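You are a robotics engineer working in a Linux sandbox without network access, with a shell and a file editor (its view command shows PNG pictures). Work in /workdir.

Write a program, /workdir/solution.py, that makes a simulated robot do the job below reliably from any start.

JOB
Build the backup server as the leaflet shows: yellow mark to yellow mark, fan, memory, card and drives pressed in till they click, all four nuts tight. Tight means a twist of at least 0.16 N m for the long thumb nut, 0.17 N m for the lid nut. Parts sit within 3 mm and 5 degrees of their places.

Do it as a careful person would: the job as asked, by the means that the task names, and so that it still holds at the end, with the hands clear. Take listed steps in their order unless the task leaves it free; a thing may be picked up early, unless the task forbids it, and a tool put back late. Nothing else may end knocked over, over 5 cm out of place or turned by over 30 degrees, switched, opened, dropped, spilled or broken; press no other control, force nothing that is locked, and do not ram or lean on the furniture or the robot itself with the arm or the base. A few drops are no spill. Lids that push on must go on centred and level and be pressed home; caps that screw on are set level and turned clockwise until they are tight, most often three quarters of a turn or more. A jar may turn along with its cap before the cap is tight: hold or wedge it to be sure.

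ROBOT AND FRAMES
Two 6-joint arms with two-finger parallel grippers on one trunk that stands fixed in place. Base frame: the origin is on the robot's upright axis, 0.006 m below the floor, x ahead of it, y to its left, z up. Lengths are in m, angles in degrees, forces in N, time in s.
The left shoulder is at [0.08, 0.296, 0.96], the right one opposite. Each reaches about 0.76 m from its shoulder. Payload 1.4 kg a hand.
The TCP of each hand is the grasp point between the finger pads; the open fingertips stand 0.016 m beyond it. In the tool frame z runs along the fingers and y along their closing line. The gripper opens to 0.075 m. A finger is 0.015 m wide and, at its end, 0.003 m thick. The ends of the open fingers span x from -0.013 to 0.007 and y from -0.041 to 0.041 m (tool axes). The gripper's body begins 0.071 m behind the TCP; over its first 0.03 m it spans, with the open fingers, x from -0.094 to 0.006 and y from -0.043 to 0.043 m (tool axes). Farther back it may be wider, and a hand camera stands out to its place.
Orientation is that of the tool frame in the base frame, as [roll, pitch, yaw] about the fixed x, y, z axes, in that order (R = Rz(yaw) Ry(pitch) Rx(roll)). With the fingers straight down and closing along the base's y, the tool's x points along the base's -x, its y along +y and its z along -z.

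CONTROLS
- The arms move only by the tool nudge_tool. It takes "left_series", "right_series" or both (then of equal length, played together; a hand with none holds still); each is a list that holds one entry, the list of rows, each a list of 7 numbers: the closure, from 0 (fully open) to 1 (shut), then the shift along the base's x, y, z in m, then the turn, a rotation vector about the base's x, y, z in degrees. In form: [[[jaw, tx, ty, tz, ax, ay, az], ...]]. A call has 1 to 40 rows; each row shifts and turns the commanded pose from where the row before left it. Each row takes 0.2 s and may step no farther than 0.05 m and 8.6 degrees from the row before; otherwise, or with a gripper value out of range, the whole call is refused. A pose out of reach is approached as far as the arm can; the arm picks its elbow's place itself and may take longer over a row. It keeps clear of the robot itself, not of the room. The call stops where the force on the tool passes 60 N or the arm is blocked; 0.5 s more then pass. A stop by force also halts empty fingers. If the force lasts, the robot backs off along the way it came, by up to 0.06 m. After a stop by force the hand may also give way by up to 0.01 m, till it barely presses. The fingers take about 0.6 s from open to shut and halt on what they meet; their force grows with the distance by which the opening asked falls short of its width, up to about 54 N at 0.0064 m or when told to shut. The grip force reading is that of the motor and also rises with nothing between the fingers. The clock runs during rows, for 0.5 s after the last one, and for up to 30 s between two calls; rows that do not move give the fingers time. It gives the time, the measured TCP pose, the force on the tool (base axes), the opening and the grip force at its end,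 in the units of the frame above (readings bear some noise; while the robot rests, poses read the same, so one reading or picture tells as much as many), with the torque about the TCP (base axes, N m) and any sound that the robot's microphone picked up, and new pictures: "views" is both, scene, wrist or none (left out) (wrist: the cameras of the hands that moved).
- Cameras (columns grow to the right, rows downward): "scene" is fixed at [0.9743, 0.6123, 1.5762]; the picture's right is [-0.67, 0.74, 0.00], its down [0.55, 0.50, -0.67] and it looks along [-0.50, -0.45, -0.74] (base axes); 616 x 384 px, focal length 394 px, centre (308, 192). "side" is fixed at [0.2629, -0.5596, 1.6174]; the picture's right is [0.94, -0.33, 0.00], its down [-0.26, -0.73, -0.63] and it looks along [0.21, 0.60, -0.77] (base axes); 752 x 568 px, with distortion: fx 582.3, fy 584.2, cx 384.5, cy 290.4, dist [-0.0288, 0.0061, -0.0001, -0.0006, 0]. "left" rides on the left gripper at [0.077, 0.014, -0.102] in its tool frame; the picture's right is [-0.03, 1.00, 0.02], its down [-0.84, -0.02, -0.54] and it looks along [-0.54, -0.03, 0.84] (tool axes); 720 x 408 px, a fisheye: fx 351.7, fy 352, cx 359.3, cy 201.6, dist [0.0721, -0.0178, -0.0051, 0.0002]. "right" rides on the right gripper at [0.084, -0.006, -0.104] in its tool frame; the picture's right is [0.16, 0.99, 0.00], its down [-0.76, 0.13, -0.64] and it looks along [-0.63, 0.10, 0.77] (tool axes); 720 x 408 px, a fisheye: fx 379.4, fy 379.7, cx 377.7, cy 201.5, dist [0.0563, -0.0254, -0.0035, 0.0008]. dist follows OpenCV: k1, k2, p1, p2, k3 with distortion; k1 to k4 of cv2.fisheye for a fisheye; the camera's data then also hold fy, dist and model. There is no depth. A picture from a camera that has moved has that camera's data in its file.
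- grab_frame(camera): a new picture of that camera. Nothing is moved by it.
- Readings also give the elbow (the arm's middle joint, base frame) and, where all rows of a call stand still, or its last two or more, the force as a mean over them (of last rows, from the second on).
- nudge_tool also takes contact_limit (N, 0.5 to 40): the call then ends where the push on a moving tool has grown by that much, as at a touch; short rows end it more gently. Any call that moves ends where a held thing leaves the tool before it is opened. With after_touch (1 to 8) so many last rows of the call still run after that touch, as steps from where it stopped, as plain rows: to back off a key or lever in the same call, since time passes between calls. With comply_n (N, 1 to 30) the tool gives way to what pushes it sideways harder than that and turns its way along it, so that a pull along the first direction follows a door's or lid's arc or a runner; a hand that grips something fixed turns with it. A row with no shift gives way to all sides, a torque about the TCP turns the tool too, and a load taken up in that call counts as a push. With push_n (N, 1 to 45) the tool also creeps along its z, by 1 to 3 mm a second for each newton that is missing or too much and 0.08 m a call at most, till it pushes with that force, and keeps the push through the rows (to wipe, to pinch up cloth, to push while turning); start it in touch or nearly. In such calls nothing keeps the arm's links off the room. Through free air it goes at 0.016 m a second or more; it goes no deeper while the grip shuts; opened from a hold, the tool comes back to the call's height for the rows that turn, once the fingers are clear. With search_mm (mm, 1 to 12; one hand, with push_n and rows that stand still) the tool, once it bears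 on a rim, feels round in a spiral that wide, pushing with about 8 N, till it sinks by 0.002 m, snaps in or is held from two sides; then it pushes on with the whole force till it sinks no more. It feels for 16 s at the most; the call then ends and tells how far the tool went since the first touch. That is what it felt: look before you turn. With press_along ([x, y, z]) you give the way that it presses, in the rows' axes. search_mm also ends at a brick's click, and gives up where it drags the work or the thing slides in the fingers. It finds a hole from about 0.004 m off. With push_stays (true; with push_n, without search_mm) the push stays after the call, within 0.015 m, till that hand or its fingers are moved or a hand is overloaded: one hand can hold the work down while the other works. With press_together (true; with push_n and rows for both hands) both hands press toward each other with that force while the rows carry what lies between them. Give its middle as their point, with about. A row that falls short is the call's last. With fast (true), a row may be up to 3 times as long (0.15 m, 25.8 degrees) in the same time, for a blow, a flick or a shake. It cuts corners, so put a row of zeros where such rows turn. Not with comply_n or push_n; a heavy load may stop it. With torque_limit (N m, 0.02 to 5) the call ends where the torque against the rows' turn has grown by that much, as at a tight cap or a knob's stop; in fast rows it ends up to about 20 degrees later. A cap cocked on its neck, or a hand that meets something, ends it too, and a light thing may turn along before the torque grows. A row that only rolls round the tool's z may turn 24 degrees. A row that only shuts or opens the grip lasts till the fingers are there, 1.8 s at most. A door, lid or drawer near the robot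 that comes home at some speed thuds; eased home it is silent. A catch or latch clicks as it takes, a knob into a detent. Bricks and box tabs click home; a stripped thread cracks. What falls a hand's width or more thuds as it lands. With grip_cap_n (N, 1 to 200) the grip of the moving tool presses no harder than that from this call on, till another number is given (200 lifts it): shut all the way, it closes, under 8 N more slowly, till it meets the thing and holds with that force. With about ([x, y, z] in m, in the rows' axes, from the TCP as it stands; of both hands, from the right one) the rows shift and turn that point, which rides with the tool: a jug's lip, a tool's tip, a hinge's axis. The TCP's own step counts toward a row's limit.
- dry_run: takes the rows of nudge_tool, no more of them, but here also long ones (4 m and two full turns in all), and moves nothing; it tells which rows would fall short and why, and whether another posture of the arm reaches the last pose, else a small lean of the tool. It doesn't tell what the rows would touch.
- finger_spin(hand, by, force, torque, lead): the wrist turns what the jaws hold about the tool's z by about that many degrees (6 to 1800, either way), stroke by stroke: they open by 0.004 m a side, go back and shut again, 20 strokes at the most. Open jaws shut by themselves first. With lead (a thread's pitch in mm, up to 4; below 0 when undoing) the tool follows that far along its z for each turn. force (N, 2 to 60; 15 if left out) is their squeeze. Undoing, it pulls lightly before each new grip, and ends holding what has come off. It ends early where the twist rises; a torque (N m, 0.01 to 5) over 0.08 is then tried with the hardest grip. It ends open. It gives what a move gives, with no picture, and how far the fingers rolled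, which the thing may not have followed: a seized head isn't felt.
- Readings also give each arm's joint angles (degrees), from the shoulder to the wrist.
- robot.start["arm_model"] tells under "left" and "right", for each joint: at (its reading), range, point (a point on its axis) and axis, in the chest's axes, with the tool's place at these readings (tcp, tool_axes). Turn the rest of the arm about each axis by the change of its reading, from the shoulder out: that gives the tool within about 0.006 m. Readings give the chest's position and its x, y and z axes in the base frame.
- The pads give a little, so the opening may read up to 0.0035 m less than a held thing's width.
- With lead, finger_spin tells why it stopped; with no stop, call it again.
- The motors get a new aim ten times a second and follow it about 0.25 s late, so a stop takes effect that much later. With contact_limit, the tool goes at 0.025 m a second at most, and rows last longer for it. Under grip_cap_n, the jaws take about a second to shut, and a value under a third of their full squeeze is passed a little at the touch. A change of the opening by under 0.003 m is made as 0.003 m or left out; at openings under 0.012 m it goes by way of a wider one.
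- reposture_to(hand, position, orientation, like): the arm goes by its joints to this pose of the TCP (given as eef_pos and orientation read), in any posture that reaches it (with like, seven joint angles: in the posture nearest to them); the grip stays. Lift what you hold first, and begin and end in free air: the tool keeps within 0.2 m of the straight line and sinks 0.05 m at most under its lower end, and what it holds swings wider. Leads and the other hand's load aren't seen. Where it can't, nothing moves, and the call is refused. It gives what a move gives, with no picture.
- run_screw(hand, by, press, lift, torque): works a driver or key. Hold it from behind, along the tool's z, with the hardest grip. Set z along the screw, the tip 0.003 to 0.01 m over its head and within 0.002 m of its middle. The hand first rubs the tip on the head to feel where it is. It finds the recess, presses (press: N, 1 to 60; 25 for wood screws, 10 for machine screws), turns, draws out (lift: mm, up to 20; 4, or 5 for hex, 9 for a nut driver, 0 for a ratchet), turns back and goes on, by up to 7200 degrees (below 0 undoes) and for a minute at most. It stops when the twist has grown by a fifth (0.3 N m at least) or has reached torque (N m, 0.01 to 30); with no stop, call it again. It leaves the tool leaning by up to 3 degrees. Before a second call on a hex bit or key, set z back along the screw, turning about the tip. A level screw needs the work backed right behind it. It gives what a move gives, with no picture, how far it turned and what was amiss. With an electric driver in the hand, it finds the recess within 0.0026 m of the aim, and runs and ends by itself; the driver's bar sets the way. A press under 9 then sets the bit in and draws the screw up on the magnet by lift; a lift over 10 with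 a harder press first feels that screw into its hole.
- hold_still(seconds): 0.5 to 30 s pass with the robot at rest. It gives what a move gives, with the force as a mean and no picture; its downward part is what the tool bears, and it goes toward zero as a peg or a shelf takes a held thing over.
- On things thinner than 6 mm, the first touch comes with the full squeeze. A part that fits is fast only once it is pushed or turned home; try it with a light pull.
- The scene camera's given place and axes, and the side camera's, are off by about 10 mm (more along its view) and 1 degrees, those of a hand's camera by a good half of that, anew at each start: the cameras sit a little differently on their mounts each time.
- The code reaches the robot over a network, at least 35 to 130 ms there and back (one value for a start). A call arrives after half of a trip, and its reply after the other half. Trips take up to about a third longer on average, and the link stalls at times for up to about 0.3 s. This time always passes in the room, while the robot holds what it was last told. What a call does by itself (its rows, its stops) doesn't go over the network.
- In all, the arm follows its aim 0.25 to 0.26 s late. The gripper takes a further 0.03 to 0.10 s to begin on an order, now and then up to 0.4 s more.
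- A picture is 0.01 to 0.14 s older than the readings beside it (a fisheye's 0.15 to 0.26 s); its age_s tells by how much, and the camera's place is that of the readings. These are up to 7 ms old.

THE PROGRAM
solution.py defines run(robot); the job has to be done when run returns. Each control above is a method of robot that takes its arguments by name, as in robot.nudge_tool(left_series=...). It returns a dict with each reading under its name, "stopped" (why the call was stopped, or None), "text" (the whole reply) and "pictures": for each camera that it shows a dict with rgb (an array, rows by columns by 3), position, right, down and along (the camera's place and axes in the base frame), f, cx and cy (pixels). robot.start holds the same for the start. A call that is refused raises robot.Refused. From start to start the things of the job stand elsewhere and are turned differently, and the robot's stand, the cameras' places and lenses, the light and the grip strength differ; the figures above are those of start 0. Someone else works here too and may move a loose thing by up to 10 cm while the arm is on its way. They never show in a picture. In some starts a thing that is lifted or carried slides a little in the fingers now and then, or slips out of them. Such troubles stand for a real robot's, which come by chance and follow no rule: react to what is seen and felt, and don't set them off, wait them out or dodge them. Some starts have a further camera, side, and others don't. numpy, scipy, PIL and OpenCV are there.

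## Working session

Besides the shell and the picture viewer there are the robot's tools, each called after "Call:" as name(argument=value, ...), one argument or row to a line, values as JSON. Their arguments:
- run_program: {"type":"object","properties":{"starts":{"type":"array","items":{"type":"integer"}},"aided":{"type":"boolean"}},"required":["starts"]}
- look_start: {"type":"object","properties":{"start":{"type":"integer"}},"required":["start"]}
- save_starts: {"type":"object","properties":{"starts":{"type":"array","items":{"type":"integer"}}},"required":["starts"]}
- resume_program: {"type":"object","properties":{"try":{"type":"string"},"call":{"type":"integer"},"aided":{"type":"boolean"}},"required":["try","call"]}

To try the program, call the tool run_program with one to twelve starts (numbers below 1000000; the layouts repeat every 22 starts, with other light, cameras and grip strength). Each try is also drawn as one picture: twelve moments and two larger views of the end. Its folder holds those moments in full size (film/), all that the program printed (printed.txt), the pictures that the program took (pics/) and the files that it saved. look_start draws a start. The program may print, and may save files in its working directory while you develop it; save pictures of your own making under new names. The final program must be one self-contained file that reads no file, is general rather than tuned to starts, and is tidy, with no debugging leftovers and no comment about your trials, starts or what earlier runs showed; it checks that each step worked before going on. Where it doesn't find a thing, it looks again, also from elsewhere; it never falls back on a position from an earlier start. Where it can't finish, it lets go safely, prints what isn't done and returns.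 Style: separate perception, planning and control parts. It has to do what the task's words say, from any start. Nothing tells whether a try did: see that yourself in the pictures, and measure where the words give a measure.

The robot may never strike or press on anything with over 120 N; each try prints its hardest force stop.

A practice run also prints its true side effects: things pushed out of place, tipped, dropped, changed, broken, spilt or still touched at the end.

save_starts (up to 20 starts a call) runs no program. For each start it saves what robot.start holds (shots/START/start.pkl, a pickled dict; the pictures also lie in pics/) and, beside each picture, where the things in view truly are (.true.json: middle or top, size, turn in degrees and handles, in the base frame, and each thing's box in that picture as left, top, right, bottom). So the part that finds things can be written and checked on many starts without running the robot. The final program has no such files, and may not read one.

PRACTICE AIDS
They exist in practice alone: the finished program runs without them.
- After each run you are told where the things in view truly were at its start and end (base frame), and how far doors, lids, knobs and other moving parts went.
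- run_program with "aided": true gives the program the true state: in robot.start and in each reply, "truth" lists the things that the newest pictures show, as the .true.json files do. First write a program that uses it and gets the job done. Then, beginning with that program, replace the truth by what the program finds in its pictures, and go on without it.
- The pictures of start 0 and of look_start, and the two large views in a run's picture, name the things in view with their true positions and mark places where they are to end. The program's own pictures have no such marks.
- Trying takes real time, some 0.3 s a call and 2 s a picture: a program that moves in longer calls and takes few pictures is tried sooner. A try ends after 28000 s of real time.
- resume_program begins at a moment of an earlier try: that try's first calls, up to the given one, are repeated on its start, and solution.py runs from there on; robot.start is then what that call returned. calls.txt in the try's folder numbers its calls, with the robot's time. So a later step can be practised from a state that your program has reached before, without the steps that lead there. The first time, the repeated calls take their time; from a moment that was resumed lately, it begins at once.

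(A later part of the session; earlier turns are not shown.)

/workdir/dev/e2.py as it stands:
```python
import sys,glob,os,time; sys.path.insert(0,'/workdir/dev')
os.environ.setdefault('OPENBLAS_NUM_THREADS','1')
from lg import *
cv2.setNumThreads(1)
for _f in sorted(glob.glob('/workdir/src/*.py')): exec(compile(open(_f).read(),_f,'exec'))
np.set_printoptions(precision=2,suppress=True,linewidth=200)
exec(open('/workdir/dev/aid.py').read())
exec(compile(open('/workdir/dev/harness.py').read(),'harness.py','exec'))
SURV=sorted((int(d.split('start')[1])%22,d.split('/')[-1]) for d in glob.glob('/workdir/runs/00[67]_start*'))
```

```bash
cd /workdir; cat src/k_frame.py
```

```text
# =============================================================================
# Planning: where the frame and the parts board have to stand
# =============================================================================

FRAME_BLOCK = Model([box(130, 98, (0, 110), BLACK)], spacing=500)
HOPELESS = 45.0


def footprint_gaps(thing, poses, body):
    """How far, seen from above, an oblong thing at each of the poses stays from a body (below 0: overlap)."""
    half = thing.kind.model.corners.max(0) * thing.scale
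    hull = ConvexHull(carry(body.pose, body.model.corners * body.scale)[:, :2])
    own = carry(poses, [half * (a, b, 0) for a, b in pairs(SIDES, SIDES)])[..., :2]
    theirs = carry(inverse(poses), np.pad(hull.points[hull.vertices], ((0, 0), (0, 1))))
    return np.maximum((own @ hull.equations[:, :2].T + hull.equations[:, 2]).min(-2).max(-1),
                      (np.maximum(theirs.min(-2), -theirs.max(-2)) - half)[..., :2].max(-1))


def least_costs(poses, choices):
    """For each pose of a thing the cost of the best choice: an arm, tool poses in the thing's axes, and their own costs."""
    least = np.full(len(poses), HOPELESS)
    for arm, tools, costs in choices:
        for tool, cost in zip(tools[costs < HOPELESS], costs[costs < HOPELESS]):
            better = least > cost
            least[better] = np.minimum(least[better], cost + 1.6 * strain(arm, poses[better] @ tool))
    return least


def building_costs(scene, seat, poses):
    """How awkward a seat is to fill with the frame at each of these poses."""
    part, choices = scene.parts[SEATS.index(seat)], []
    bodies = [thing.body() for thing in (scene.frame, *scene.riders(scene.frame))]
    for arm in scene.arms:
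        grasps, widths, costs = grasps_for(arm, part)
        fetching = DETOUR * (1 if part.kind in DETOURS[STAND] else 2)
        if part.found and len(part.kind.twins) == 1:
            fetching = np.minimum(pick_costs(scene, arm, part)[0], fetching)
        elif part.middle[1] * arm.side > 0:
            fetching = 0
        costs = costs + fetching + leverage_costs(seat, grasps) * (4 if part.kind.round else 1)
        tools = scene.seat_pose(seat) @ part.kind.twins[::3 if part.kind.round else 1, None] @ grasps
        costs = crowding_costs(arm, tools, costs, widths + RELEASE_SPREAD, bodies, 3 * MM)
        choices.append((arm, inverse(scene.frame.pose) @ shift(z=0.01) @ tools, costs))
    return least_costs(poses, choices)


def fetching_costs(scene, part, poses):
    """How awkward a part is to take with the parts board at each of these poses, be it on the board or behind it."""
    if part.parent is scene.board:
        itineraries, choices = [Itinerary(scene, part, seat) for seat in SEATS if seat.kind is part.kind], []
        for arm in scene.arms:
            grasps = grasps_for(arm, part).poses
            onward = np.mean([np.minimum(way.direct[arm], 2 * DETOUR + min(way.least, 15)) for way in itineraries], 0)
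            choices.append((arm, part.local @ grasps, onward + np.square(slant(part.pose @ grasps) / 25)))
        return least_costs(poses, choices)
    arm, riders = scene.arms[int(part.middle[1] < 0)], scene.riders(scene.board)
    costs, grasps = pick_costs(scene, arm, part, riders)
    tools = scene.board.pose @ inverse(poses) @ part.pose @ grasps[costs.argmin()]
    hindered = hand_gaps(arm, tools, FULL_OPENING, [rider.body() for rider in riders]) < 0.015
    return np.minimum(np.where(hindered, pick_costs(scene, arm, part)[0].min(), costs.min()), HOPELESS)


def swept(way):
    """The poses all along a way over the table."""
    legs = [between(a, b, int(norm(step_between(a, b) * (1, 1, 0, 0, 0, 0.15)) / 0.012) + 1) for a, b in zip(way, way[1:])]
    return np.concatenate(legs)


def in_the_way(scene, way):
    """The loose parts that the frame would run into, or end up crowding."""
    def crowded(part):
        room = footprint_gaps(scene.frame, np.array([way[0], *swept(way)]), part.body())
        return room.min() < min(room[0] - 2 * MM, 0.018 if part.parent is scene.table else 0.003)

    return [part for part in scene.loose_parts() if part is not scene.lid and crowded(part)]


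def sliding_ways(scene, thing, obstacles, overhang, costs_at):
    """Poses through which a thing can slide to where it costs less, the best first, with how the cost changes."""
    cells, start = np.moveaxis(np.mgrid[-24:11, -16:17, -18:19], 0, -1), (24, 16, 18)
    poses = turn(Z, 6 * cells[..., 2]) @ thing.pose
    poses[..., :3, 3] = thing.pose[:3, 3] + cells * (0.01, 0.01, 0)
    room = np.min([footprint_gaps(thing, poses, other.body()) for other in obstacles if other.found], 0, initial=NEAR)
    safety = np.minimum(overhang - scene.overhang(carry(poses, thing.kind.model.corners * thing.scale)).max(-1),
                        footprint_gaps(thing, poses, scene.leaflet_body()) - 0.012)
    tolls = np.where(safety > min(safety[start] - MM, 0), 0.25 * np.exp(-room / (5 * MM)), np.inf)
    neighbours = np.moveaxis(np.mgrid[-1:2, -1:2, -1:2], 0, -1)
    strides, efforts = 0.12 * norm(neighbours * (1, 1, 2)), np.where(cells.any(-1), np.inf, 0)
    for _ in range(45):
        efforts = np.minimum(efforts, tolls + grey_erosion(efforts, structure=-strides, mode='nearest'))
    goals = np.argwhere((efforts < HOPELESS) & (room > 0.003) & (safety > 0) & (cells.sum(-1) % 2 == 1))
    staying, *costs = costs_at(np.array([thing.pose, *poses[tuple(goals.T)]]))
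    changes = costs + efforts[tuple(goals.T)] - staying
    for index in np.argsort(changes):
        path = [goals[index]]
        while tuple(path[-1]) != start:
            options = np.clip(path[-1] + neighbours[strides > 0], 0, np.array(efforts.shape) - 1)
            path.append(options[(efforts[tuple(options.T)] + strides[strides > 0]).argmin()])
        yield changes[index], [thing.pose] + [poses[tuple(cell)] for cell in path[:-1:2][::-1]]


def first_leg(way):
    """As much of a way as the hands can do in one hold."""
    turns = np.abs([np.degrees(step_between(way[0], pose)[5]) for pose in way])
    return way if turns.max() < 50 else way[:np.argmax(turns > turns.max() / 2 - 4) + 1]


def frame_way(scene, stage):
    """The frame's way to where the arms do this stage best, and the later ones well; none if it stands well enough."""
    def costs_at(poses):
        return sum((1 if seat in stage else 0.5) * building_costs(scene, seat, poses) for seat in SEATS[SEATS.index(stage[0]):])

    ways = itertools.islice(sliding_ways(scene, scene.frame, (scene.board, scene.lid_board, scene.lid), -0.012, costs_at), 40)
    return cheapest([(-4, []), *((cost + sum(2 if part.kind.round else 4 for part in in_the_way(scene, way)), way)
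                                 for cost, way in ways)])[1]


def board_way(scene, seats):
    """The parts board's way to where the parts for these seats are within easy reach; none if they are."""
    board = scene.board
    parts = [part for part in scene.loose_parts() if any(part.kind is seat.kind for seat in seats)]
    obstacles = [thing for thing in scene.things if thing.parent is scene.table and thing is not board]

    def costs_at(poses):
        return sum((fetching_costs(scene, part, poses) for part in parts), 15 * norm(poses[:, :3, 3] - board.pose[:3, 3]))

    return cheapest([(-6, []), *itertools.islice(sliding_ways(scene, board, obstacles, 0.06, costs_at), 1)])[1]


def way_aside(scene, part, way, hold=None):
    """The hold (unless it is given) and the resting pose with which a part is best put out of the frame's way."""
    bodies = scene.bodies(without=[part]) + [Body(FRAME_BLOCK, pose, scene.scale) for pose in swept(way)[::-4]]
    options, takers = [(np.inf, None, None)], {arm: grasps_all_round(arm, part) for arm in scene.arms}
    takers = {arm: grasps._replace(costs=grasps.costs + slant(grasps.poses) / 15) for arm, grasps in takers.items()}
    for arm in [hold.arm] if hold else scene.arms:
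        costs, poses = (np.zeros(1), hold.pose[None]) if hold else pick_costs(scene, arm, part)
        best = np.argsort(costs)[:20]
        widths = np.array([hold.width]) if hold else grasps_for(arm, part).widths[best]
        onward, rests = set_down_costs(scene, arm, part, poses[best], widths, takers, bodies)
        options += [(cost, Hold(arm, *grasp), rest) for cost, rest, *grasp in zip(costs[best] + onward, rests, poses[best], widths)]
    cost, hold, rest = cheapest(options)
    if not np.isfinite(cost):
        raise Setback(f'the {part.kind.name} cannot be put out of the way')
    return hold, rest


def sliding_holds(scene, thing, way):
    """Holds by which a thing can be slid all along a way: the frame by two posts, the board by its block."""
    riders, options = scene.riders(thing), []
    bodies, riders = scene.bodies(without=[thing, *riders]), [part.body() for part in riders]
    for arm in scene.arms:
        poses, widths, _ = grasps_for(arm, thing)
        poses = poses.copy()
        poses[:, :2, 3] *= thing.scale / (round(thing.scale * 50) / 50)
        costs = holding_costs(arm, np.array(way)[:, None] @ poses, widths + 2 * PICK_SPREAD, bodies, 0.03).max(0)
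        costs = crowding_costs(arm, thing.pose @ poses, costs + np.square((slant(poses) - 15) / 35), widths + 2 * PICK_SPREAD, riders)
        costs = scene.varied(costs)
        options.append([(costs[k], Hold(arm, poses[k], widths[k])) for k in np.argsort(costs)[:40] if np.isfinite(costs[k])])
    if thing is scene.board and any(options):
        return [cheapest(sum(options, []))[1]]

    def cost(choice):
        (left_cost, left), (right_cost, right) = choice
        return left_cost + right_cost + 10 * abs((way[0] @ (left.pose + right.pose))[1, 3] / 2 - way[0][1, 3])

    for (_, left), (_, right) in sorted(pairs(*options), key=cost):
        if norm(step_between(left.pose, right.pose)[:3]) > 0.1:
            spheres = (arm_spheres(arm, arm.linkage.angles_for(way @ pose), 0.04) for arm, pose, _ in (left, right))
            if min(sphere_gaps(a[None], b + (0, 0, 0, 0.01))[0] for a, b in zip(*spheres)) >= NEAR:
                return [left, right]
    raise Setback(f'no hand gets a hold on the {thing.kind.name}')
```

```bash
cd /workdir; cat src/z_job.py; cat dev/x6.py
```

```text
# =============================================================================
# The job
# =============================================================================

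# Stations of the left and the right camera over the table: bearing, radius, height, tilt, lean and roll.
HALF_SWEEP = [((-5, 0.30, 0.94, -12, 0, 0), (42, 0.33, 0.94, -5, 0, -20)),
              ((0, 0.42, 0.95, 8, -15, 80), (30, 0.46, 0.95, 15, 10, -90)),
              ((0, 0.44, 0.95, 10, 10, -80), (20, 0.44, 0.95, 10, -10, 70))]
SWEEP = np.array([[(-22, 0.36, 0.94, 0, -10, 70)] * 2, *HALF_SWEEP, *(pair[::-1] for pair in HALF_SWEEP[::-1]),
                  [(-40, 0.26, 0.95, -12, 0, 0)] * 2])
TRIES = 7


class Job:
    """The leaflet's steps in their order, each checked before the next."""

    def __init__(self, robot):
        self.scene = Scene(robot.start)
        self.rig = Rig(robot, self.scene)
        self.hands = Hands(self.rig)
        self.sweeps = 0
        self.board_home = None
        self.placed, self.clicked, self.done = {}, set(), set()

    def look_round(self):
        """Surveys the table with the free hands, each time from other places."""
        free = [arm for arm in self.scene.arms if not arm.load]
        for arm in self.scene.arms if self.scene.frame.found else []:
            self.hands.park(arm)
        for arm in free:
            self.rig.open(arm)
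        change = np.sin(2.2 * self.sweeps) * np.array([(10, 0.02, 0, 8, 0, 25), (-10, 0.02, 0, 8, 0, -25)])
        self.sweeps += 1
        Survey(self.scene, self.rig.sweep(free, SWEEP + change)).find_all()

    def find(self, things, sweeps):
        for _ in range(sweeps):
            if not all(thing.found for thing in things):
                self.look_round()

    def bring_frame(self, stage):
        """Slides the frame to where the arms can do a stage, after putting aside what lies in its way."""
        scene, hands = self.scene, self.hands
        self.empty_hands()
        for _ in range(4):
            way = frame_way(scene, stage)
            if not way:
                return
            for part in in_the_way(scene, way):
                hold = way_aside(scene, part, way)[0]
                hands.pick(hold, part)
                hands.set_down(hold.arm, way_aside(scene, part, way, present_hold(hold.arm))[1])
            hands.slide(scene.frame, first_leg(way))

    def bring_board(self, seats):
        """Slides the parts board for a while, if parts for these seats are too far off on it or shut in behind it."""
        board = self.scene.board
        way = board_way(self.scene, seats) if board.found else []
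        if way:
            self.board_home = way[0] if self.board_home is None else self.board_home
            self.hands.slide(board, first_leg(way))

    def return_board(self):
        board = self.scene.board
        for _ in range(2):
            if self.board_home is not None and norm(step_between(board.pose, self.board_home) * (1, 1, 0, 0, 0, 0.1)) > 0.025:
                self.hands.slide(board, [board.pose, self.board_home])

    def fetch(self, seat):
        """Gets a part for the seat into a hand that can seat it, and gives their fitting."""
        scene, hands = self.scene, self.hands
        for _ in range(6):
            if not any(arm.load for arm in scene.arms):
                self.pick_for(seat)
            arm, = (arm for arm in scene.arms if arm.load)
            move = Itinerary(scene, arm.load, seat).from_hold(present_hold(arm))
            if move.action == SEAT:
                return Fitting(hands, arm, arm.load, seat, move.target)
            if move.action is None:
                break
            (hands.hand_over if move.action == HAND_OVER else hands.set_down)(arm, move.target)
        raise Setback(f'the {seat.kind.name} does not come to lie right in a hand')

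    def pick_for(self, seat):
        scene = self.scene
        self.find([part for part in scene.parts if part.kind is seat.kind], 1)
        moves = {part: Itinerary(scene, part, seat).from_rest() for part in scene.loose_parts() if part.kind is seat.kind}
        if not any(move.action for move in moves.values()):
            self.bring_board([seat])
            raise Setback(f'no {seat.kind.name} was within reach')
        part = min(moves, key=lambda part: moves[part].cost)
        self.hands.pick(moves[part].hold, part)

    def fit(self, fitting, *steps):
        """Takes a part through the steps of its fitting, and leaves it in its seat."""
        seat = fitting.seat
        self.rig.clicked = seat in self.clicked
        try:
            for step in steps:
                step()
        except Setback:
            if not fitting.is_fast:
                raise
        self.placed[seat] = fitting.part
        self.hands.let_go(fitting.arm, self.scene.frame)
        self.inspect(seat, fitting.watchers)

    def place(self, seat):
        self.clicked.discard(seat)
        fitting = self.fetch(seat)
        fitting.come_over()
        steps = [fitting.lay] if seat.kind is PROCESSOR else [fitting.enter] + [fitting.press_in] * seat.clicks
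        self.fit(fitting, *steps)

    def press_again(self, seat):
        """Takes a new hold on a thin part where it stands, to set it upright and press it in."""
        part = self.placed[seat]
        hold = Itinerary(self.scene, part, seat).best_hold()
        self.hands.take(hold, part)
        del self.placed[seat]
        fitting = Fitting(self.hands, hold.arm, part, seat, np.eye(4))
        self.fit(fitting, fitting.post_watcher, fitting.look, fitting.straighten, fitting.press, fitting.press_in)

    def errors(self, seat):
        """How far the part in a seat is from home: sideways, upwards, and in degrees."""
        part, home = self.placed[seat], self.scene.seat_pose(seat)
        step = step_between(home, part.pose)
        return norm(step[:2]), step[2], part.kind.apart(home, part.pose)

    def inspect(self, seat, arms):
        """Looks at the part in a seat; one that has come out of it counts as loose again."""
        scene, part = self.scene, self.placed[seat]
        if self.rig.clicked and seat.clicks:
            self.clicked.add(seat)
            part.put(scene.frame, scene.seat_pose(seat), doubt((0.7, 0.7, 1.2), 0.8 + 4 * unit(np.array(seat.slot))))
        self.rig.clicked = False
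        seen = self.hands.examine(arms, part)
        aside, height, angle = self.errors(seat)
        if aside > 4.5 * MM or height > (seat.entered + 2) * MM or angle > 20 or not (seen or seat in self.clicked):
            del self.placed[seat]
            part.ride_on(scene.table, doubt(2, 5))
            part.parent = part.parent if seen else None
            raise Setback(f'the {part.kind.name} has not stayed in its seat')

    def bed_in(self, seat):
        """Rubs the processor about under the fingertips, so that it drops off the rim of its socket."""
        scene, part = self.scene, self.placed[seat]
        hold = touch_on(scene, part, seat)
        self.hands.touch(hold, part)
        part.ride_on(hold.arm.tool, doubt(0, 0))
        try:
            fitting = Fitting(self.hands, hold.arm, part, seat, np.eye(4))
            fitting.rub(star_strokes(6, 8, fitting.radius), -np.inf)
            self.rig.lead({hold.arm: [hold.arm.tool.pose]})
        finally:
            part.put(scene.frame, scene.seat_pose(seat), doubt(1.5, 2))
        self.hands.withdraw(hold.arm)
        self.rig.open(hold.arm)
        self.inspect(seat, [hold.arm])

    def press_home(self, seat):
        """Presses a part down with the fingertips, towards its higher end."""
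        part = self.placed[seat]
        end = np.array(seat.slot) * MM
        hold = touch_on(self.scene, part, seat, end * np.clip(part.pose[2, :3] @ end / (3 * MM), -0.6, 0.6))
        self.hands.touch(hold, part)
        self.hands.press_on(hold.arm, carry(hold.arm.tool.pose, FINGERTIPS))
        self.hands.withdraw(hold.arm)
        part.loosen(doubt((0.5, 0.5, 3), 2))
        self.inspect(seat, [hold.arm])

    def screw_down(self, seat):
        spanner = Spanner(self.hands, self.placed[seat], seat)
        tight = spanner.run_down()
        self.placed[seat].put(self.scene.frame, self.scene.seat_pose(seat), doubt((0.5, 0.5, 1.5 if tight else 5), 1))
        self.inspect(seat, [spanner.arm])
        if not tight:
            raise Setback(f'the {seat.kind.name} is not tight yet')

    def is_home(self, seat):
        aside, height, angle = self.errors(seat)
        return aside < 3 * MM and height < 2.8 * MM and angle < 4 and (seat in self.clicked or not seat.clicks)

    def install(self, seat):
        if seat in self.done:
            self.done.remove(seat)
            self.inspect(seat, [])
        if seat not in self.placed:
            self.place(seat)
        if seat.kind is PROCESSOR:
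            self.bed_in(seat)
        elif seat.kind.round:
            self.screw_down(seat)
        elif seat.clicks and not self.is_home(seat):
            (self.press_again if seat.kind in THIN else self.press_home)(seat)
        elif not self.is_home(seat):
            self.placed.pop(seat).ride_on(self.scene.table, doubt(1, 2))
        if seat not in self.placed or not self.is_home(seat):
            raise Setback(f'the {seat.kind.name} is not home yet')
        self.done.add(seat)

    def recover(self):
        """Gets the hands into free air, and sees what they still hold."""
        for arm in self.scene.arms:
            with suppress(Setback):
                if not arm.load:
                    self.rig.open(arm, arm.opening + RELEASE_SPREAD)
                if arm.tool.pose[2, 3] < self.scene.table.pose[2, 3] + 0.16:
                    self.rig.lead({arm: [raised(arm, arm.tool.pose, 0.035, 0)]})
                if arm.load:
                    self.hands.check_load(arm)

    def empty_hands(self):
        """Sets down in the open what the hands hold."""
        for arm in self.scene.arms:
            if arm.load:
                self.hands.set_down(arm, way_aside(self.scene, arm.load, [self.scene.frame.pose] * 2, present_hold(arm))[1])

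    def persist(self, step, *arguments, tries=TRIES):
        """Tries a step till it works, taking stock anew now and then, and tells whether it did."""
        for attempt in range(tries):
            self.scene.variety = min(attempt, 3)
            try:
                if attempt % 3 == 2 and any(arm.load and arm.load.kind in DETOURS[STAND] for arm in self.scene.arms):
                    self.empty_hands()
                if attempt and (attempt % 3 == 2 or step != self.install):
                    self.look_round()
                step(*arguments)
                return True
            except Setback as setback:
                print(f'Setback: {setback}.')
                self.recover()
        return False

    def build(self):
        """Goes through the stages. Before the lid goes on, the parts that can be knocked aslant are checked again."""
        self.find(self.scene.things, 2)
        self.find([self.scene.frame], 2)
        for stage in STAGES if self.scene.frame.found else []:
            self.persist(self.bring_frame, stage, tries=4)
            if stage in (SLOTS, BAYS):
                self.persist(self.bring_board, stage, tries=3)
            if not all(self.persist(self.install, seat) for seat in stage + SLOTS * (stage is BAYS)):
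                return
            self.persist(self.return_board, tries=4)

    def finish(self):
        """Lets go, puts the board back, gets the hands clear, and tells what is left undone."""
        for step in self.empty_hands, self.return_board, *(partial(self.hands.park, arm) for arm in self.scene.arms):
            with suppress(Setback):
                step()
        undone = [seat.kind.name for seat in SEATS if seat not in self.done]
        print(f'Not done: {", ".join(undone)}.' if undone else 'The server is built.')


def run(robot):
    job = Job(robot)
    job.build()
    job.finish()
import e2
exec(compile(open('/workdir/dev/logs.py').read(),'logs.py','exec'),e2.__dict__)
from e2 import *
def run(robot):
    try: e2.run(LogRobot(robot))
    except Exception: say(traceback.format_exc()); print(traceback.format_exc()[-300:])
e2.TRIES=3
def build(s):
    D.job=s; s.find(s.scene.things,2); s.persist(s.bring_frame)
    for k,seat in enumerate(SEATS):
        if D.t>1500 or (k in(2,3,4) and SEATS[1] not in s.done) or (k>10 and SEATS[10] not in s.done): continue
        if not s.persist(s.install,seat):
            with suppress(Setback): s.empty_hands()
            for a in s.scene.arms:
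                if a.load:
                    with suppress(Setback): s.hands.park(a)
                    a.load.parent=None; a.load=None; s.rig.open(a)
Job.build=build
```

```bash
cd /workdir; cat src/a_geometry.py src/b_models.py
```

```text
"""Builds the backup server with two arms, guided by the hand cameras."""

import itertools
import re
from collections import namedtuple
from contextlib import contextmanager, suppress
from functools import cached_property, lru_cache, partial, reduce

import cv2
import numpy as np
from scipy.ndimage import grey_erosion, map_coordinates
from scipy.spatial import ConvexHull
from scipy.spatial.transform import Rotation

# =============================================================================
# Geometry: poses are 4 x 4 matrices, lengths are in m, angles in degrees
# =============================================================================

MM = 0.001
X, Y, Z = np.eye(3)


def shift(x=0.0, y=0.0, z=0.0):
    pose = np.eye(4)
    pose[:3, 3] = x, y, z
    return pose


def turn(axis, degrees):
    """The turn about a unit axis by an angle, or by each of many."""
    x, y, z = axis
    skew = np.array([(0, -z, y, 0), (z, 0, -x, 0), (-y, x, 0, 0), (0, 0, 0, 0)])
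    angles = np.radians(np.asarray(degrees, float)[..., None, None])
    return np.eye(4) + np.sin(angles) * skew + (1 - np.cos(angles)) * (skew @ skew)


inverse = np.linalg.inv


def carry(pose, points):
    """The points, given in the axes of a pose (or of each of many), in the outer ones."""
    origin = pose[:3, 3] if pose.ndim == 2 else pose[..., None, :3, 3]
    return np.asarray(points) @ pose[..., :3, :3].swapaxes(-1, -2) + origin


def stepped(pose, step):
    """The pose shifted and turned about its own origin by a 6-vector (m, rad; outer axes)."""
    result = pose.copy()
    result[:3, :3] = cv2.Rodrigues(np.array(step[3:6], float))[0] @ pose[:3, :3]
    result[:3, 3] += step[:3]
    return result


def step_between(start, end):
    """The 6-vector that `stepped` needs to get from one pose to the other."""
    m = end[:3, :3] @ start[:3, :3].T
    spin = 0.5 * np.array([m[2, 1] - m[1, 2], m[0, 2] - m[2, 0], m[1, 0] - m[0, 1]])
    if np.trace(m) < 2.99999:
        spin = cv2.Rodrigues(m)[0][:, 0]
    return np.concatenate([end[:3, 3] - start[:3, 3], spin])


def steps_through(poses):
    return np.array([step_between(a, b) for a, b in zip(poses, poses[1:])])


def between(start, end, count):
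    """So many poses in even steps from one pose (left out) to the other."""
    step = step_between(start, end)
    return np.array([stepped(start, step * (k + 1) / count) for k in range(count)])


def turned_about(pose, point, axis, degrees):
    return shift(*point) @ turn(axis, degrees) @ shift(*-np.asarray(point)) @ pose


def norm(vectors):
    return np.sqrt(np.square(vectors).sum(-1))


def unit(vectors):
    return vectors / (norm(vectors)[..., None] + 1e-12)


def heading(vector):
    return np.degrees(np.arctan2(vector[1], vector[0]))


def angle_between(a, b):
    return np.degrees(np.arccos(np.clip(unit(a) @ unit(b), -1, 1)))


def wrapped(degrees):
    return (degrees + 180.0) % 360.0 - 180.0


def lever(offsets):
    """Matrices (3 x 6) that give the shift of points at these offsets from the origin of a step."""
    x, y, z = np.moveaxis(offsets, -1, 0)
    result = np.zeros(x.shape + (3, 6))
    result[..., :3] = np.eye(3)
    for row, column, value in (0, 4, z), (0, 5, -y), (1, 3, -z), (1, 5, x), (2, 3, y), (2, 4, -x):
        result[..., row, column] = value
    return result


def step_axes(pose):
    """The matrix that turns a step from the pose's axes into the outer ones."""
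    return np.kron(np.eye(2), pose[:3, :3])


def doubt(millimetres, degrees):
    """The covariance of a step with these deviations, each given once or per axis."""
    return np.diag(np.square(np.r_[np.ones(3) * millimetres * MM, np.radians(np.ones(3) * degrees)]))


def pairs(*choices):
    return itertools.product(*choices)


def cheapest(options):
    """The option that begins with the least cost."""
    return min(options, key=lambda option: option[0])


def thinned(points, cell):
    return points[np.unique(np.floor(points / cell), axis=0, return_index=True)[1]]


SIDES = (1, -1)


class Solid:
    """A convex body of one colour, given by its corners in mm. A plain one shows no edges."""

    def __init__(self, corners, colour, plain=False, rounding=0.0):
        self.corners = np.array(corners, float) * MM
        self.colour = colour
        self.rounding = rounding * MM
        hull = ConvexHull(self.corners)
        self.planes = hull.equations[np.unique(hull.equations.round(7), axis=0, return_index=True)[1]]
        self.edges = []
        for face, others in enumerate([] if plain else hull.neighbors):
            for opposite, other in enumerate(others):
                normals = hull.equations[[face, other], :3]
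                if face < other and normals[0] @ normals[1] < 0.99999:
                    self.edges.append((self.corners[np.delete(hull.simplices[face], opposite)], normals))


def box(xs, ys, zs, colour, plain=False):
    """A box between the given bounds; a single number stands for that far to both sides."""
    bounds = [(-b, b) if np.isscalar(b) else b for b in (xs, ys, zs)]
    return Solid(list(pairs(*bounds)), colour, plain)


def prism(outline, zs, colour, plain=False, rounding=0.0):
    return Solid([(x, y, z) for z in zs for x, y in outline], colour, plain, rounding)


def cylinder(x, y, radius, zs, colour, plain=False):
    angles = np.linspace(0, 2 * np.pi, 24 if radius > 5 else 12, endpoint=False)
    return prism(list(zip(x + radius * np.cos(angles), y + radius * np.sin(angles))), zs, colour, plain, radius)


class Model:
    """A rigid set of solids, with points strung along its edges."""

    def __init__(self, solids, spacing=2.0):
        self.corners = np.vstack([s.corners for s in solids])
        self.corners = self.corners[ConvexHull(self.corners).vertices]
        self.low = np.array([s.corners.min(0) for s in solids], np.float32)
        self.high = np.array([s.corners.max(0) for s in solids], np.float32)
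        self.rounding = np.array([s.rounding for s in solids], np.float32)
        self.bulky = np.flatnonzero((self.high - self.low).min(1) > 0.5 * MM)
        self.middle = (self.low.min(0) + self.high.max(0)) / 2
        self.radius = norm(self.corners - self.middle).max()
        self.colours = np.array([s.colour for s in solids])
        most = max(len(s.planes) for s in solids)
        self.planes = np.array([np.resize(s.planes, (most, 4)) for s in solids], np.float32)
        rows = []
        for index, solid in enumerate(solids):
            for number, ((a, b), normals) in enumerate(solid.edges):
                count = int(norm(b - a) / (spacing * MM) + 0.8)
                line = 100 * index + (round(normals[:, 2].sum()) if solid.rounding else number)
                rows += [(a + (b - a) * (k + 0.5) / count, unit(b - a), normals, index, line) for k in range(count)]
        order = np.random.default_rng(0).permutation(len(rows))
        self.points, self.tangents, self.normals, self.owners, self.lines = (np.array(c)[order] for c in zip(*rows))

    def cast(self, origin, rays):
        """How far each ray runs to the first solid it meets (inf: none), and which that is."""
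        depth, which = np.full(len(rays), np.inf), np.zeros(len(rays), int)
        origin, rays = origin.astype(np.float32), rays.astype(np.float32)
        slowness = 1 / (rays + np.float32(1e-12))
        enter, leave = np.float32(0), np.float32(np.inf)
        for axis in range(3):
            a = slowness[:, axis, None] * (self.low[:, axis] - origin[axis])
            b = slowness[:, axis, None] * (self.high[:, axis] - origin[axis])
            enter, leave = np.maximum(enter, np.minimum(a, b)), np.minimum(leave, np.maximum(a, b))
        ray, solid = np.nonzero(enter <= leave)
        closing = np.einsum('npk,nk->np', self.planes[solid, :, :3], rays[ray]) + np.float32(1e-12)
        reach = -(self.planes[:, :, :3] @ origin + self.planes[:, :, 3])[solid] / closing
        enter = np.where(closing < 0, reach, 0).max(1)
        hits = np.flatnonzero((enter > 0) & (enter <= np.where(closing > 0, reach, np.inf).min(1)))
        hits = hits[np.argsort(-enter[hits])]
        depth[ray[hits]], which[ray[hits]] = enter[hits], solid[hits]
        return depth, which

    def distance(self, points, within):
        """How far points lie outside the solids' rounded boxes (below 0: inside), where that is near."""
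        order = np.argsort(points[:, 2])
        points = np.asfortranarray(points[order], np.float32)
        result = np.full(len(points), within, np.float32)
        near = ((self.low < points.max(0) + within) & (self.high > points.min(0) - within)).all(1)
        for index in self.bulky[near[self.bulky]]:
            low, high, rounding = self.low[index], self.high[index], self.rounding[index]
            lower = slice(np.searchsorted(points[:, 2], high[2] + np.float32(within)))
            x, y, z = np.maximum(low - points[lower], points[lower] - high).T
            x, y = x + rounding, y + rounding
            flat = np.where((x > 0) & (y > 0), np.hypot(x, y), np.maximum(x, y)) - rounding
            apart = np.where((flat > 0) & (z > 0), np.hypot(flat, z), np.maximum(flat, z))
            result[lower] = np.minimum(result[lower], apart)
        result[order] = result.copy()
        return result

    @cached_property
    def skin(self):
        """Points spread over the surface, the outermost corners among them."""
        cell = min(12 * MM, self.radius / 4)
        points = [self.points]
        for index in self.bulky[self.rounding[self.bulky] == 0]:
            spans = zip(self.low[index], self.high[index])
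            points.append(list(pairs(*(np.linspace(a, b, int((b - a) / cell) + 2) for a, b in spans))))
        points = np.vstack(points)
        points = points[self.distance(points, cell) > -0.5 * MM]
        return np.vstack([self.corners[::1 + len(self.corners) // 32], thinned(points, cell)])


# =============================================================================
# The things of the job: their shapes in mm at the nominal size, and their seats
# =============================================================================

BLACK, GREEN, YELLOW, GOLD, BRASS, STEEL, WHITE, RED, BLUE, PURPLE, GREY, FINGER, WOOD, TABLE, ROOM = range(15)
PALETTE = np.array([
    (30, 30, 32), (15, 75, 40), (170, 150, 25), (130, 105, 35), (100, 75, 20),
    (130, 130, 135), (165, 165, 160), (115, 15, 10), (15, 35, 90), (70, 45, 130),
    (95, 100, 110), (70, 70, 72), (110, 80, 45), (60, 80, 100), (80, 80, 80)], np.float32)

# A place where two fingers can hold a thing: its middle and the width there (mm), the closing line,
# how far the fingertips may reach past the middle (mm, best first), and how much worse than others it is.
Pinch = namedtuple('Pinch', 'middle width line bites cost', defaults=[0.0])
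FACES = np.array([np.eye(4), turn(Y, 90), turn(Y, -90), turn(X, 90), turn(X, -90), turn(X, 180)])


class Kind:
    """A sort of thing: its shape, the turns about z that leave it the same, and where it can be held."""

    def __init__(self, name, solids, twins=(0,), pinches=(), spacing=2.0):
        self.name = name
        self.model = Model(solids, spacing)
        self.twins = np.array([turn(Z, angle) for angle in twins])
        self.round = len(twins) > 4
        self.pinches = [Pinch(*pinch) for pinch in pinches]

    def apart(self, a, b):
        """The angle between two poses of such a thing, taking its twins as the same."""
        if self.round:
            return angle_between(a[:3, 2], b[:3, 2])
        cosines = (np.einsum('ij,nij->n', a[:3, :3], (b @ self.twins)[:, :3, :3]) - 1) / 2
        return np.degrees(np.arccos(np.clip(cosines.max(), -1, 1)))

    @cached_property
    def ways_to_lie(self):
        """The turns with which it can rest on a level top, every 15 degrees."""
        ways = []
        for face, yaw in pairs(FACES, range(0, 360, 15)):
            *base, height = np.ptp(carry(face, self.model.corners), axis=0)
            way = turn(Z, yaw) @ face
            if (face[2, 2] > 0.9 or height < 4 * min(base)) and all(self.apart(way, known) > 1 for known in ways):
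                ways.append(way)
        return ways


def corner_mark(x, y, legs, z):
    return prism([(x, y), (x + legs, y), (x, y + legs)], (z, z + 0.1), YELLOW)


def frame_solids():
    solids = [box(130, 98, (2, 7), BLACK), box((-114, 54), 75, (7, 11.4), BLACK), box((-114, 54), 75, (11.4, 12), GREEN),
              corner_mark(-56, -36, 14.2, 12), box((-42.35, 2.35), 22.35, (12, 18), BLACK),
              box((-36, -4), 16, (18, 18.1), GOLD), box((-107.1, -98.9), 20.3, (12, 19.1), BLACK)]
    for a in SIDES:
        solids += [box((-42.35, 2.35), (a * 19.3, a * 22.35), (18, 19.5), BLACK),
                   box((-20 + a * 19.3, -20 + a * 22.35), 19.3, (18, 19.5), BLACK),
                   cylinder(-20 + a * 44, 0, 4, (12, 22), STEEL), cylinder(-20 + a * 44, 0, 2.5, (22, 37.2), STEEL),
                   box((-86.8, 46.8), (a * 55.9, a * 64.1), (12, 19.1), BLACK),
                   box((-107, -99), (a * 20.3, a * 27.3), (12, 22.1), BLACK if a > 0 else YELLOW)]
    for a, b in pairs(SIDES, SIDES):
        solids += [cylinder(-20 + a * 56, b * 34, 3.9, (12, 19.9), STEEL),
                   box((-20 + a * 66.8, -20 + a * 73.7), (b * 56, b * 64), (12, 22.1), BLACK if a > 0 else YELLOW),
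                   cylinder(a * 120, b * 88, 4.9, (7, 96), BRASS),
                   cylinder(a * 120, b * 88, 2.45, (96, 109.6 if a == b else 103), STEEL)]
    for x, a in pairs((72, 102), SIDES):
        solids.append(box((x - 8, x + 8), (a * 50.5, a * 54), (7, 42), BLACK))
        solids += [box((x + b * 5.1, x + b * 8), (a * 42.2, a * 50.5), (7, 42), BLACK) for b in SIDES]
    return solids


def sink_solids():
    solids = [box(28, 28, (1, 21), STEEL)]
    for a in SIDES:
        solids += [box((a * 28, a * 53.6), 10.9, (1, 4.2), STEEL), cylinder(a * 44, 0, 3, (4.2, 4.3), BLACK),
                   box((a * 25.5, a * 28), 28, (21, 25), STEEL)]
        solids += [box((a * 15.3, a * 25.5), (b * 25.5, b * 28), (21, 25), STEEL) for b in SIDES]
    return solids


def fan_solids():
    solids = [box(24.9, 24.9, (0, 9), BLACK), cylinder(0, 0, 10.2, (14.7, 14.8), WHITE),
              cylinder(0, 0, 10.2, (9, 14.7), WHITE, plain=True)]
    for a in SIDES:
        solids += [box(24.9, (a * 23.3, a * 24.9), (9, 14.7), BLACK), box((a * 23.3, a * 24.9), 23.3, (9, 14.7), BLACK)]
    return solids


def lid_solids():
    solids = [box(130, 98, (0.9, 4), WHITE), box(45.3, 6.5, (17.8, 30), BLACK)]
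    for a in SIDES:
        solids.append(box((a * 34.5, a * 45.3), 5.6, (4, 17.8), BLACK))
        solids += [box((x - 1.75, x + 1.75), (a * 33.2, a * 76.8), (4, 4.1), BLACK, plain=abs(x) < 90) for x in range(-90, 91, 10)]
    return solids


def parts_board_solids():
    solids = [box(120, 150, (0, 8), WOOD), box((-95, -73), (-117, -95), (8, 16), WOOD, plain=True)]
    racks = (-40, 45, 1.2, 6), (0, 45, 1.2, 6), (40, 12, 1.3, 8), (82, 35, 5.4, 20), (124, 35, 5.4, 20)
    for (y, span, gap, height), a, b in pairs(racks, SIDES, SIDES):
        x = -35 + a * span
        solids.append(box((x - 4, x + 4), (y + b * gap, y + b * (gap + 4.3)), (8, 8 + height), WOOD, plain=True))
    return solids


ANY_TURN = range(0, 360, 20)
FRAME = Kind('server frame', frame_solids(), spacing=2.5,
             pinches=[((a * 120, b * 88, 72), 10, turn(Z, yaw)[:3, 0], [10])
                      for a, b, yaw in pairs(SIDES, SIDES, range(0, 180, 30))])
PARTS_BOARD = Kind('parts board', parts_board_solids(), (0, 180), [((-84, -106, 13), 22, line, [4.5]) for line in (X, Y)], 4)
LID_BOARD = Kind('lid board', [box(110, 160, (0, 8.3), WOOD)], (0, 180), spacing=4)
PROCESSOR = Kind('processor', [box(18.75, 18.75, (0.8, 2.6), GREEN), box(15, 15, (2.6, 4.3), GREEN),
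                               box(15, 15, (4.3, 4.4), WHITE), corner_mark(-15, -15, 12.2, 4.4)],
                 pinches=[((0, 0, 2), 37.5, line, [3]) for line in (X, Y)], spacing=1.5)
SINK = Kind('heat sink', sink_solids(), (0, 180), [((0, 0, 14), 56, Y, [9, 5]), ((0, 0, 16), 56, X, [7], 1),
                                                   *(((a * 42, 0, 2), 22, Y, [1], 4) for a in SIDES)])
THUMB_NUT = Kind('long thumb nut', [cylinder(0, 0, 7.9, (0, 1.9), RED), cylinder(0, 0, 5.3, (1.9, 29), RED),
                                    cylinder(0, 0, 8.9, (29, 41.7), RED)],
                 ANY_TURN, [((0, 0, 35), 18, Y, [7]), ((0, 0, 13), 10.5, Y, [6], 0.5)], spacing=1.2)
FAN = Kind('processor fan', fan_solids(), (0, 90, 180, 270),
           [((x, 0, 9), 50, Y, [5, 2], abs(x) / 8) for x in (0, -16, 16)], spacing=1.5)
MEMORY = Kind('memory module', [box(66.5, 0.75, (0, 9), GOLD), box((-52, 66.3), 3.15, (9, 33), BLUE),
                                box((-66.3, -52), 3.15, (9, 33), YELLOW)],
              pinches=[*(((x, 0, 22), 6.5, Y, [9], abs(x) / 30) for x in (0, -24, 24, -54, 54)), ((0, 0, 16.5), 33, Z, [2], 3)])
CARD = Kind('network card', [box(0.8, 20, (0, 10.5), GOLD), box(0.8, (-24, 40.1), (10.5, 55.1), GREEN),
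                             box(6, (-12, 22), (26.4, 53), BLACK), box(6.9, (-40.1, -24), (16.1, 55), YELLOW)],
            pinches=[((0, 2, 44), 12, X, [11]), ((0, -33, 36), 14, X, [6], 1.5), ((0, -33, 35.5), 39, Z, [4], 2)],
            spacing=1.5)
DRIVE = Kind('backup drive', [box(4.75, 50.2, (0, 70), GREY), box(4.85, 35.2, (27.8, 53.3), WHITE),
                              box(4.85, 35.2, (53.3, 63.1), PURPLE)],
             (0, 180), [((0, y, 58), 9.5, X, [12, 4], abs(y) / 20) for y in (0, -36, 36)])
LID = Kind('server lid', lid_solids(), (0, 180), [((x, 0, 23), 13, Y, [11], abs(x) / 8) for x in (0, -36, 36)], spacing=4)
LID_NUT = Kind('lid nut', [cylinder(0, 0, 7.3, (0, 5), BRASS), cylinder(0, 0, 11, (5, 16.7), BRASS)],
               ANY_TURN, [((0, 0, 11), 22, Y, [6])], spacing=1.2)

# Where a part belongs in the frame (mm); how far above that it can first touch, and below which height it
# has surely entered; whether it clicks; and, where it goes into a slot, the way from its middle to its end.
Seat = namedtuple('Seat', 'kind place depth entered clicks slot', defaults=[False, (0, 0, 0)])
SEATS = [Seat(PROCESSOR, (-20, 0, 18), 2.5, 5),
         Seat(SINK, (-20, 0, 22.4), 14.5, 10),
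         *(Seat(THUMB_NUT, (-20 + a * 44, 0, 26.5), 11, 8.3) for a in SIDES),
         Seat(FAN, (-20, 0, 43.4), 4, 2.8, True),
         *(Seat(MEMORY, (-20, a * 60, 13.4), 8.6, 7.3, True, (66.5, 0, 0)) for a in SIDES),
         Seat(CARD, (-103, 0, 13.4), 8.6, 7.3, True, (0, 20, 0)),
         *(Seat(DRIVE, (x, 0, 12), 30, 24, True, (0, 50, 0)) for x in (72, 102)),
         Seat(LID, (0, 0, 96), 13, 3),
         *(Seat(LID_NUT, (a * 120, a * 88, 100), 9.6, 7.5) for a in SIDES)]
STAGES = COOLING, SLOTS, BAYS, CLOSING = SEATS[:5], SEATS[5:8], SEATS[8:10], SEATS[10:]


@lru_cache(maxsize=None)
def hand_model(side, opening):
    """The gripper in the tool's axes, at an opening in mm; the fingers alone show edges."""
    blade = [(5.9, -0.15, 16), (-4.7, -0.15, 16), (5.9, 2.75, 16), (-18.5, 0.35, 3.7),
             (-66.7, 2.8, -55.5), (7.7, 2.8, -55), (7.7, 14.1, -55)]
    rib = [(7.4, 1.7, -15.1), (7.4, 7.75, -15.1), (7.7, 23.5, -53.8), (7.8, 23.5, -61.7),
           (7.8, 3.6, -61.7), (-28.7, 3.6, -61.9), (-28.7, 23.5, -61.9)]
    solids = [Solid([(x, a * (y + opening / 2), z) for x, y, z in corners], FINGER)
              for corners, a in pairs((blade, rib), SIDES)]
    rack = (side * (opening / 2 - 35), side * (opening / 2 + 23))
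    return Model(solids + [box((-14, 8), rack, (-80, -62), FINGER, plain=True),
                           box((-94, 7), 43, (-101, -70), FINGER, plain=True),
                           box((-79, -9), 35, (-270, -101), FINGER, plain=True)])
```

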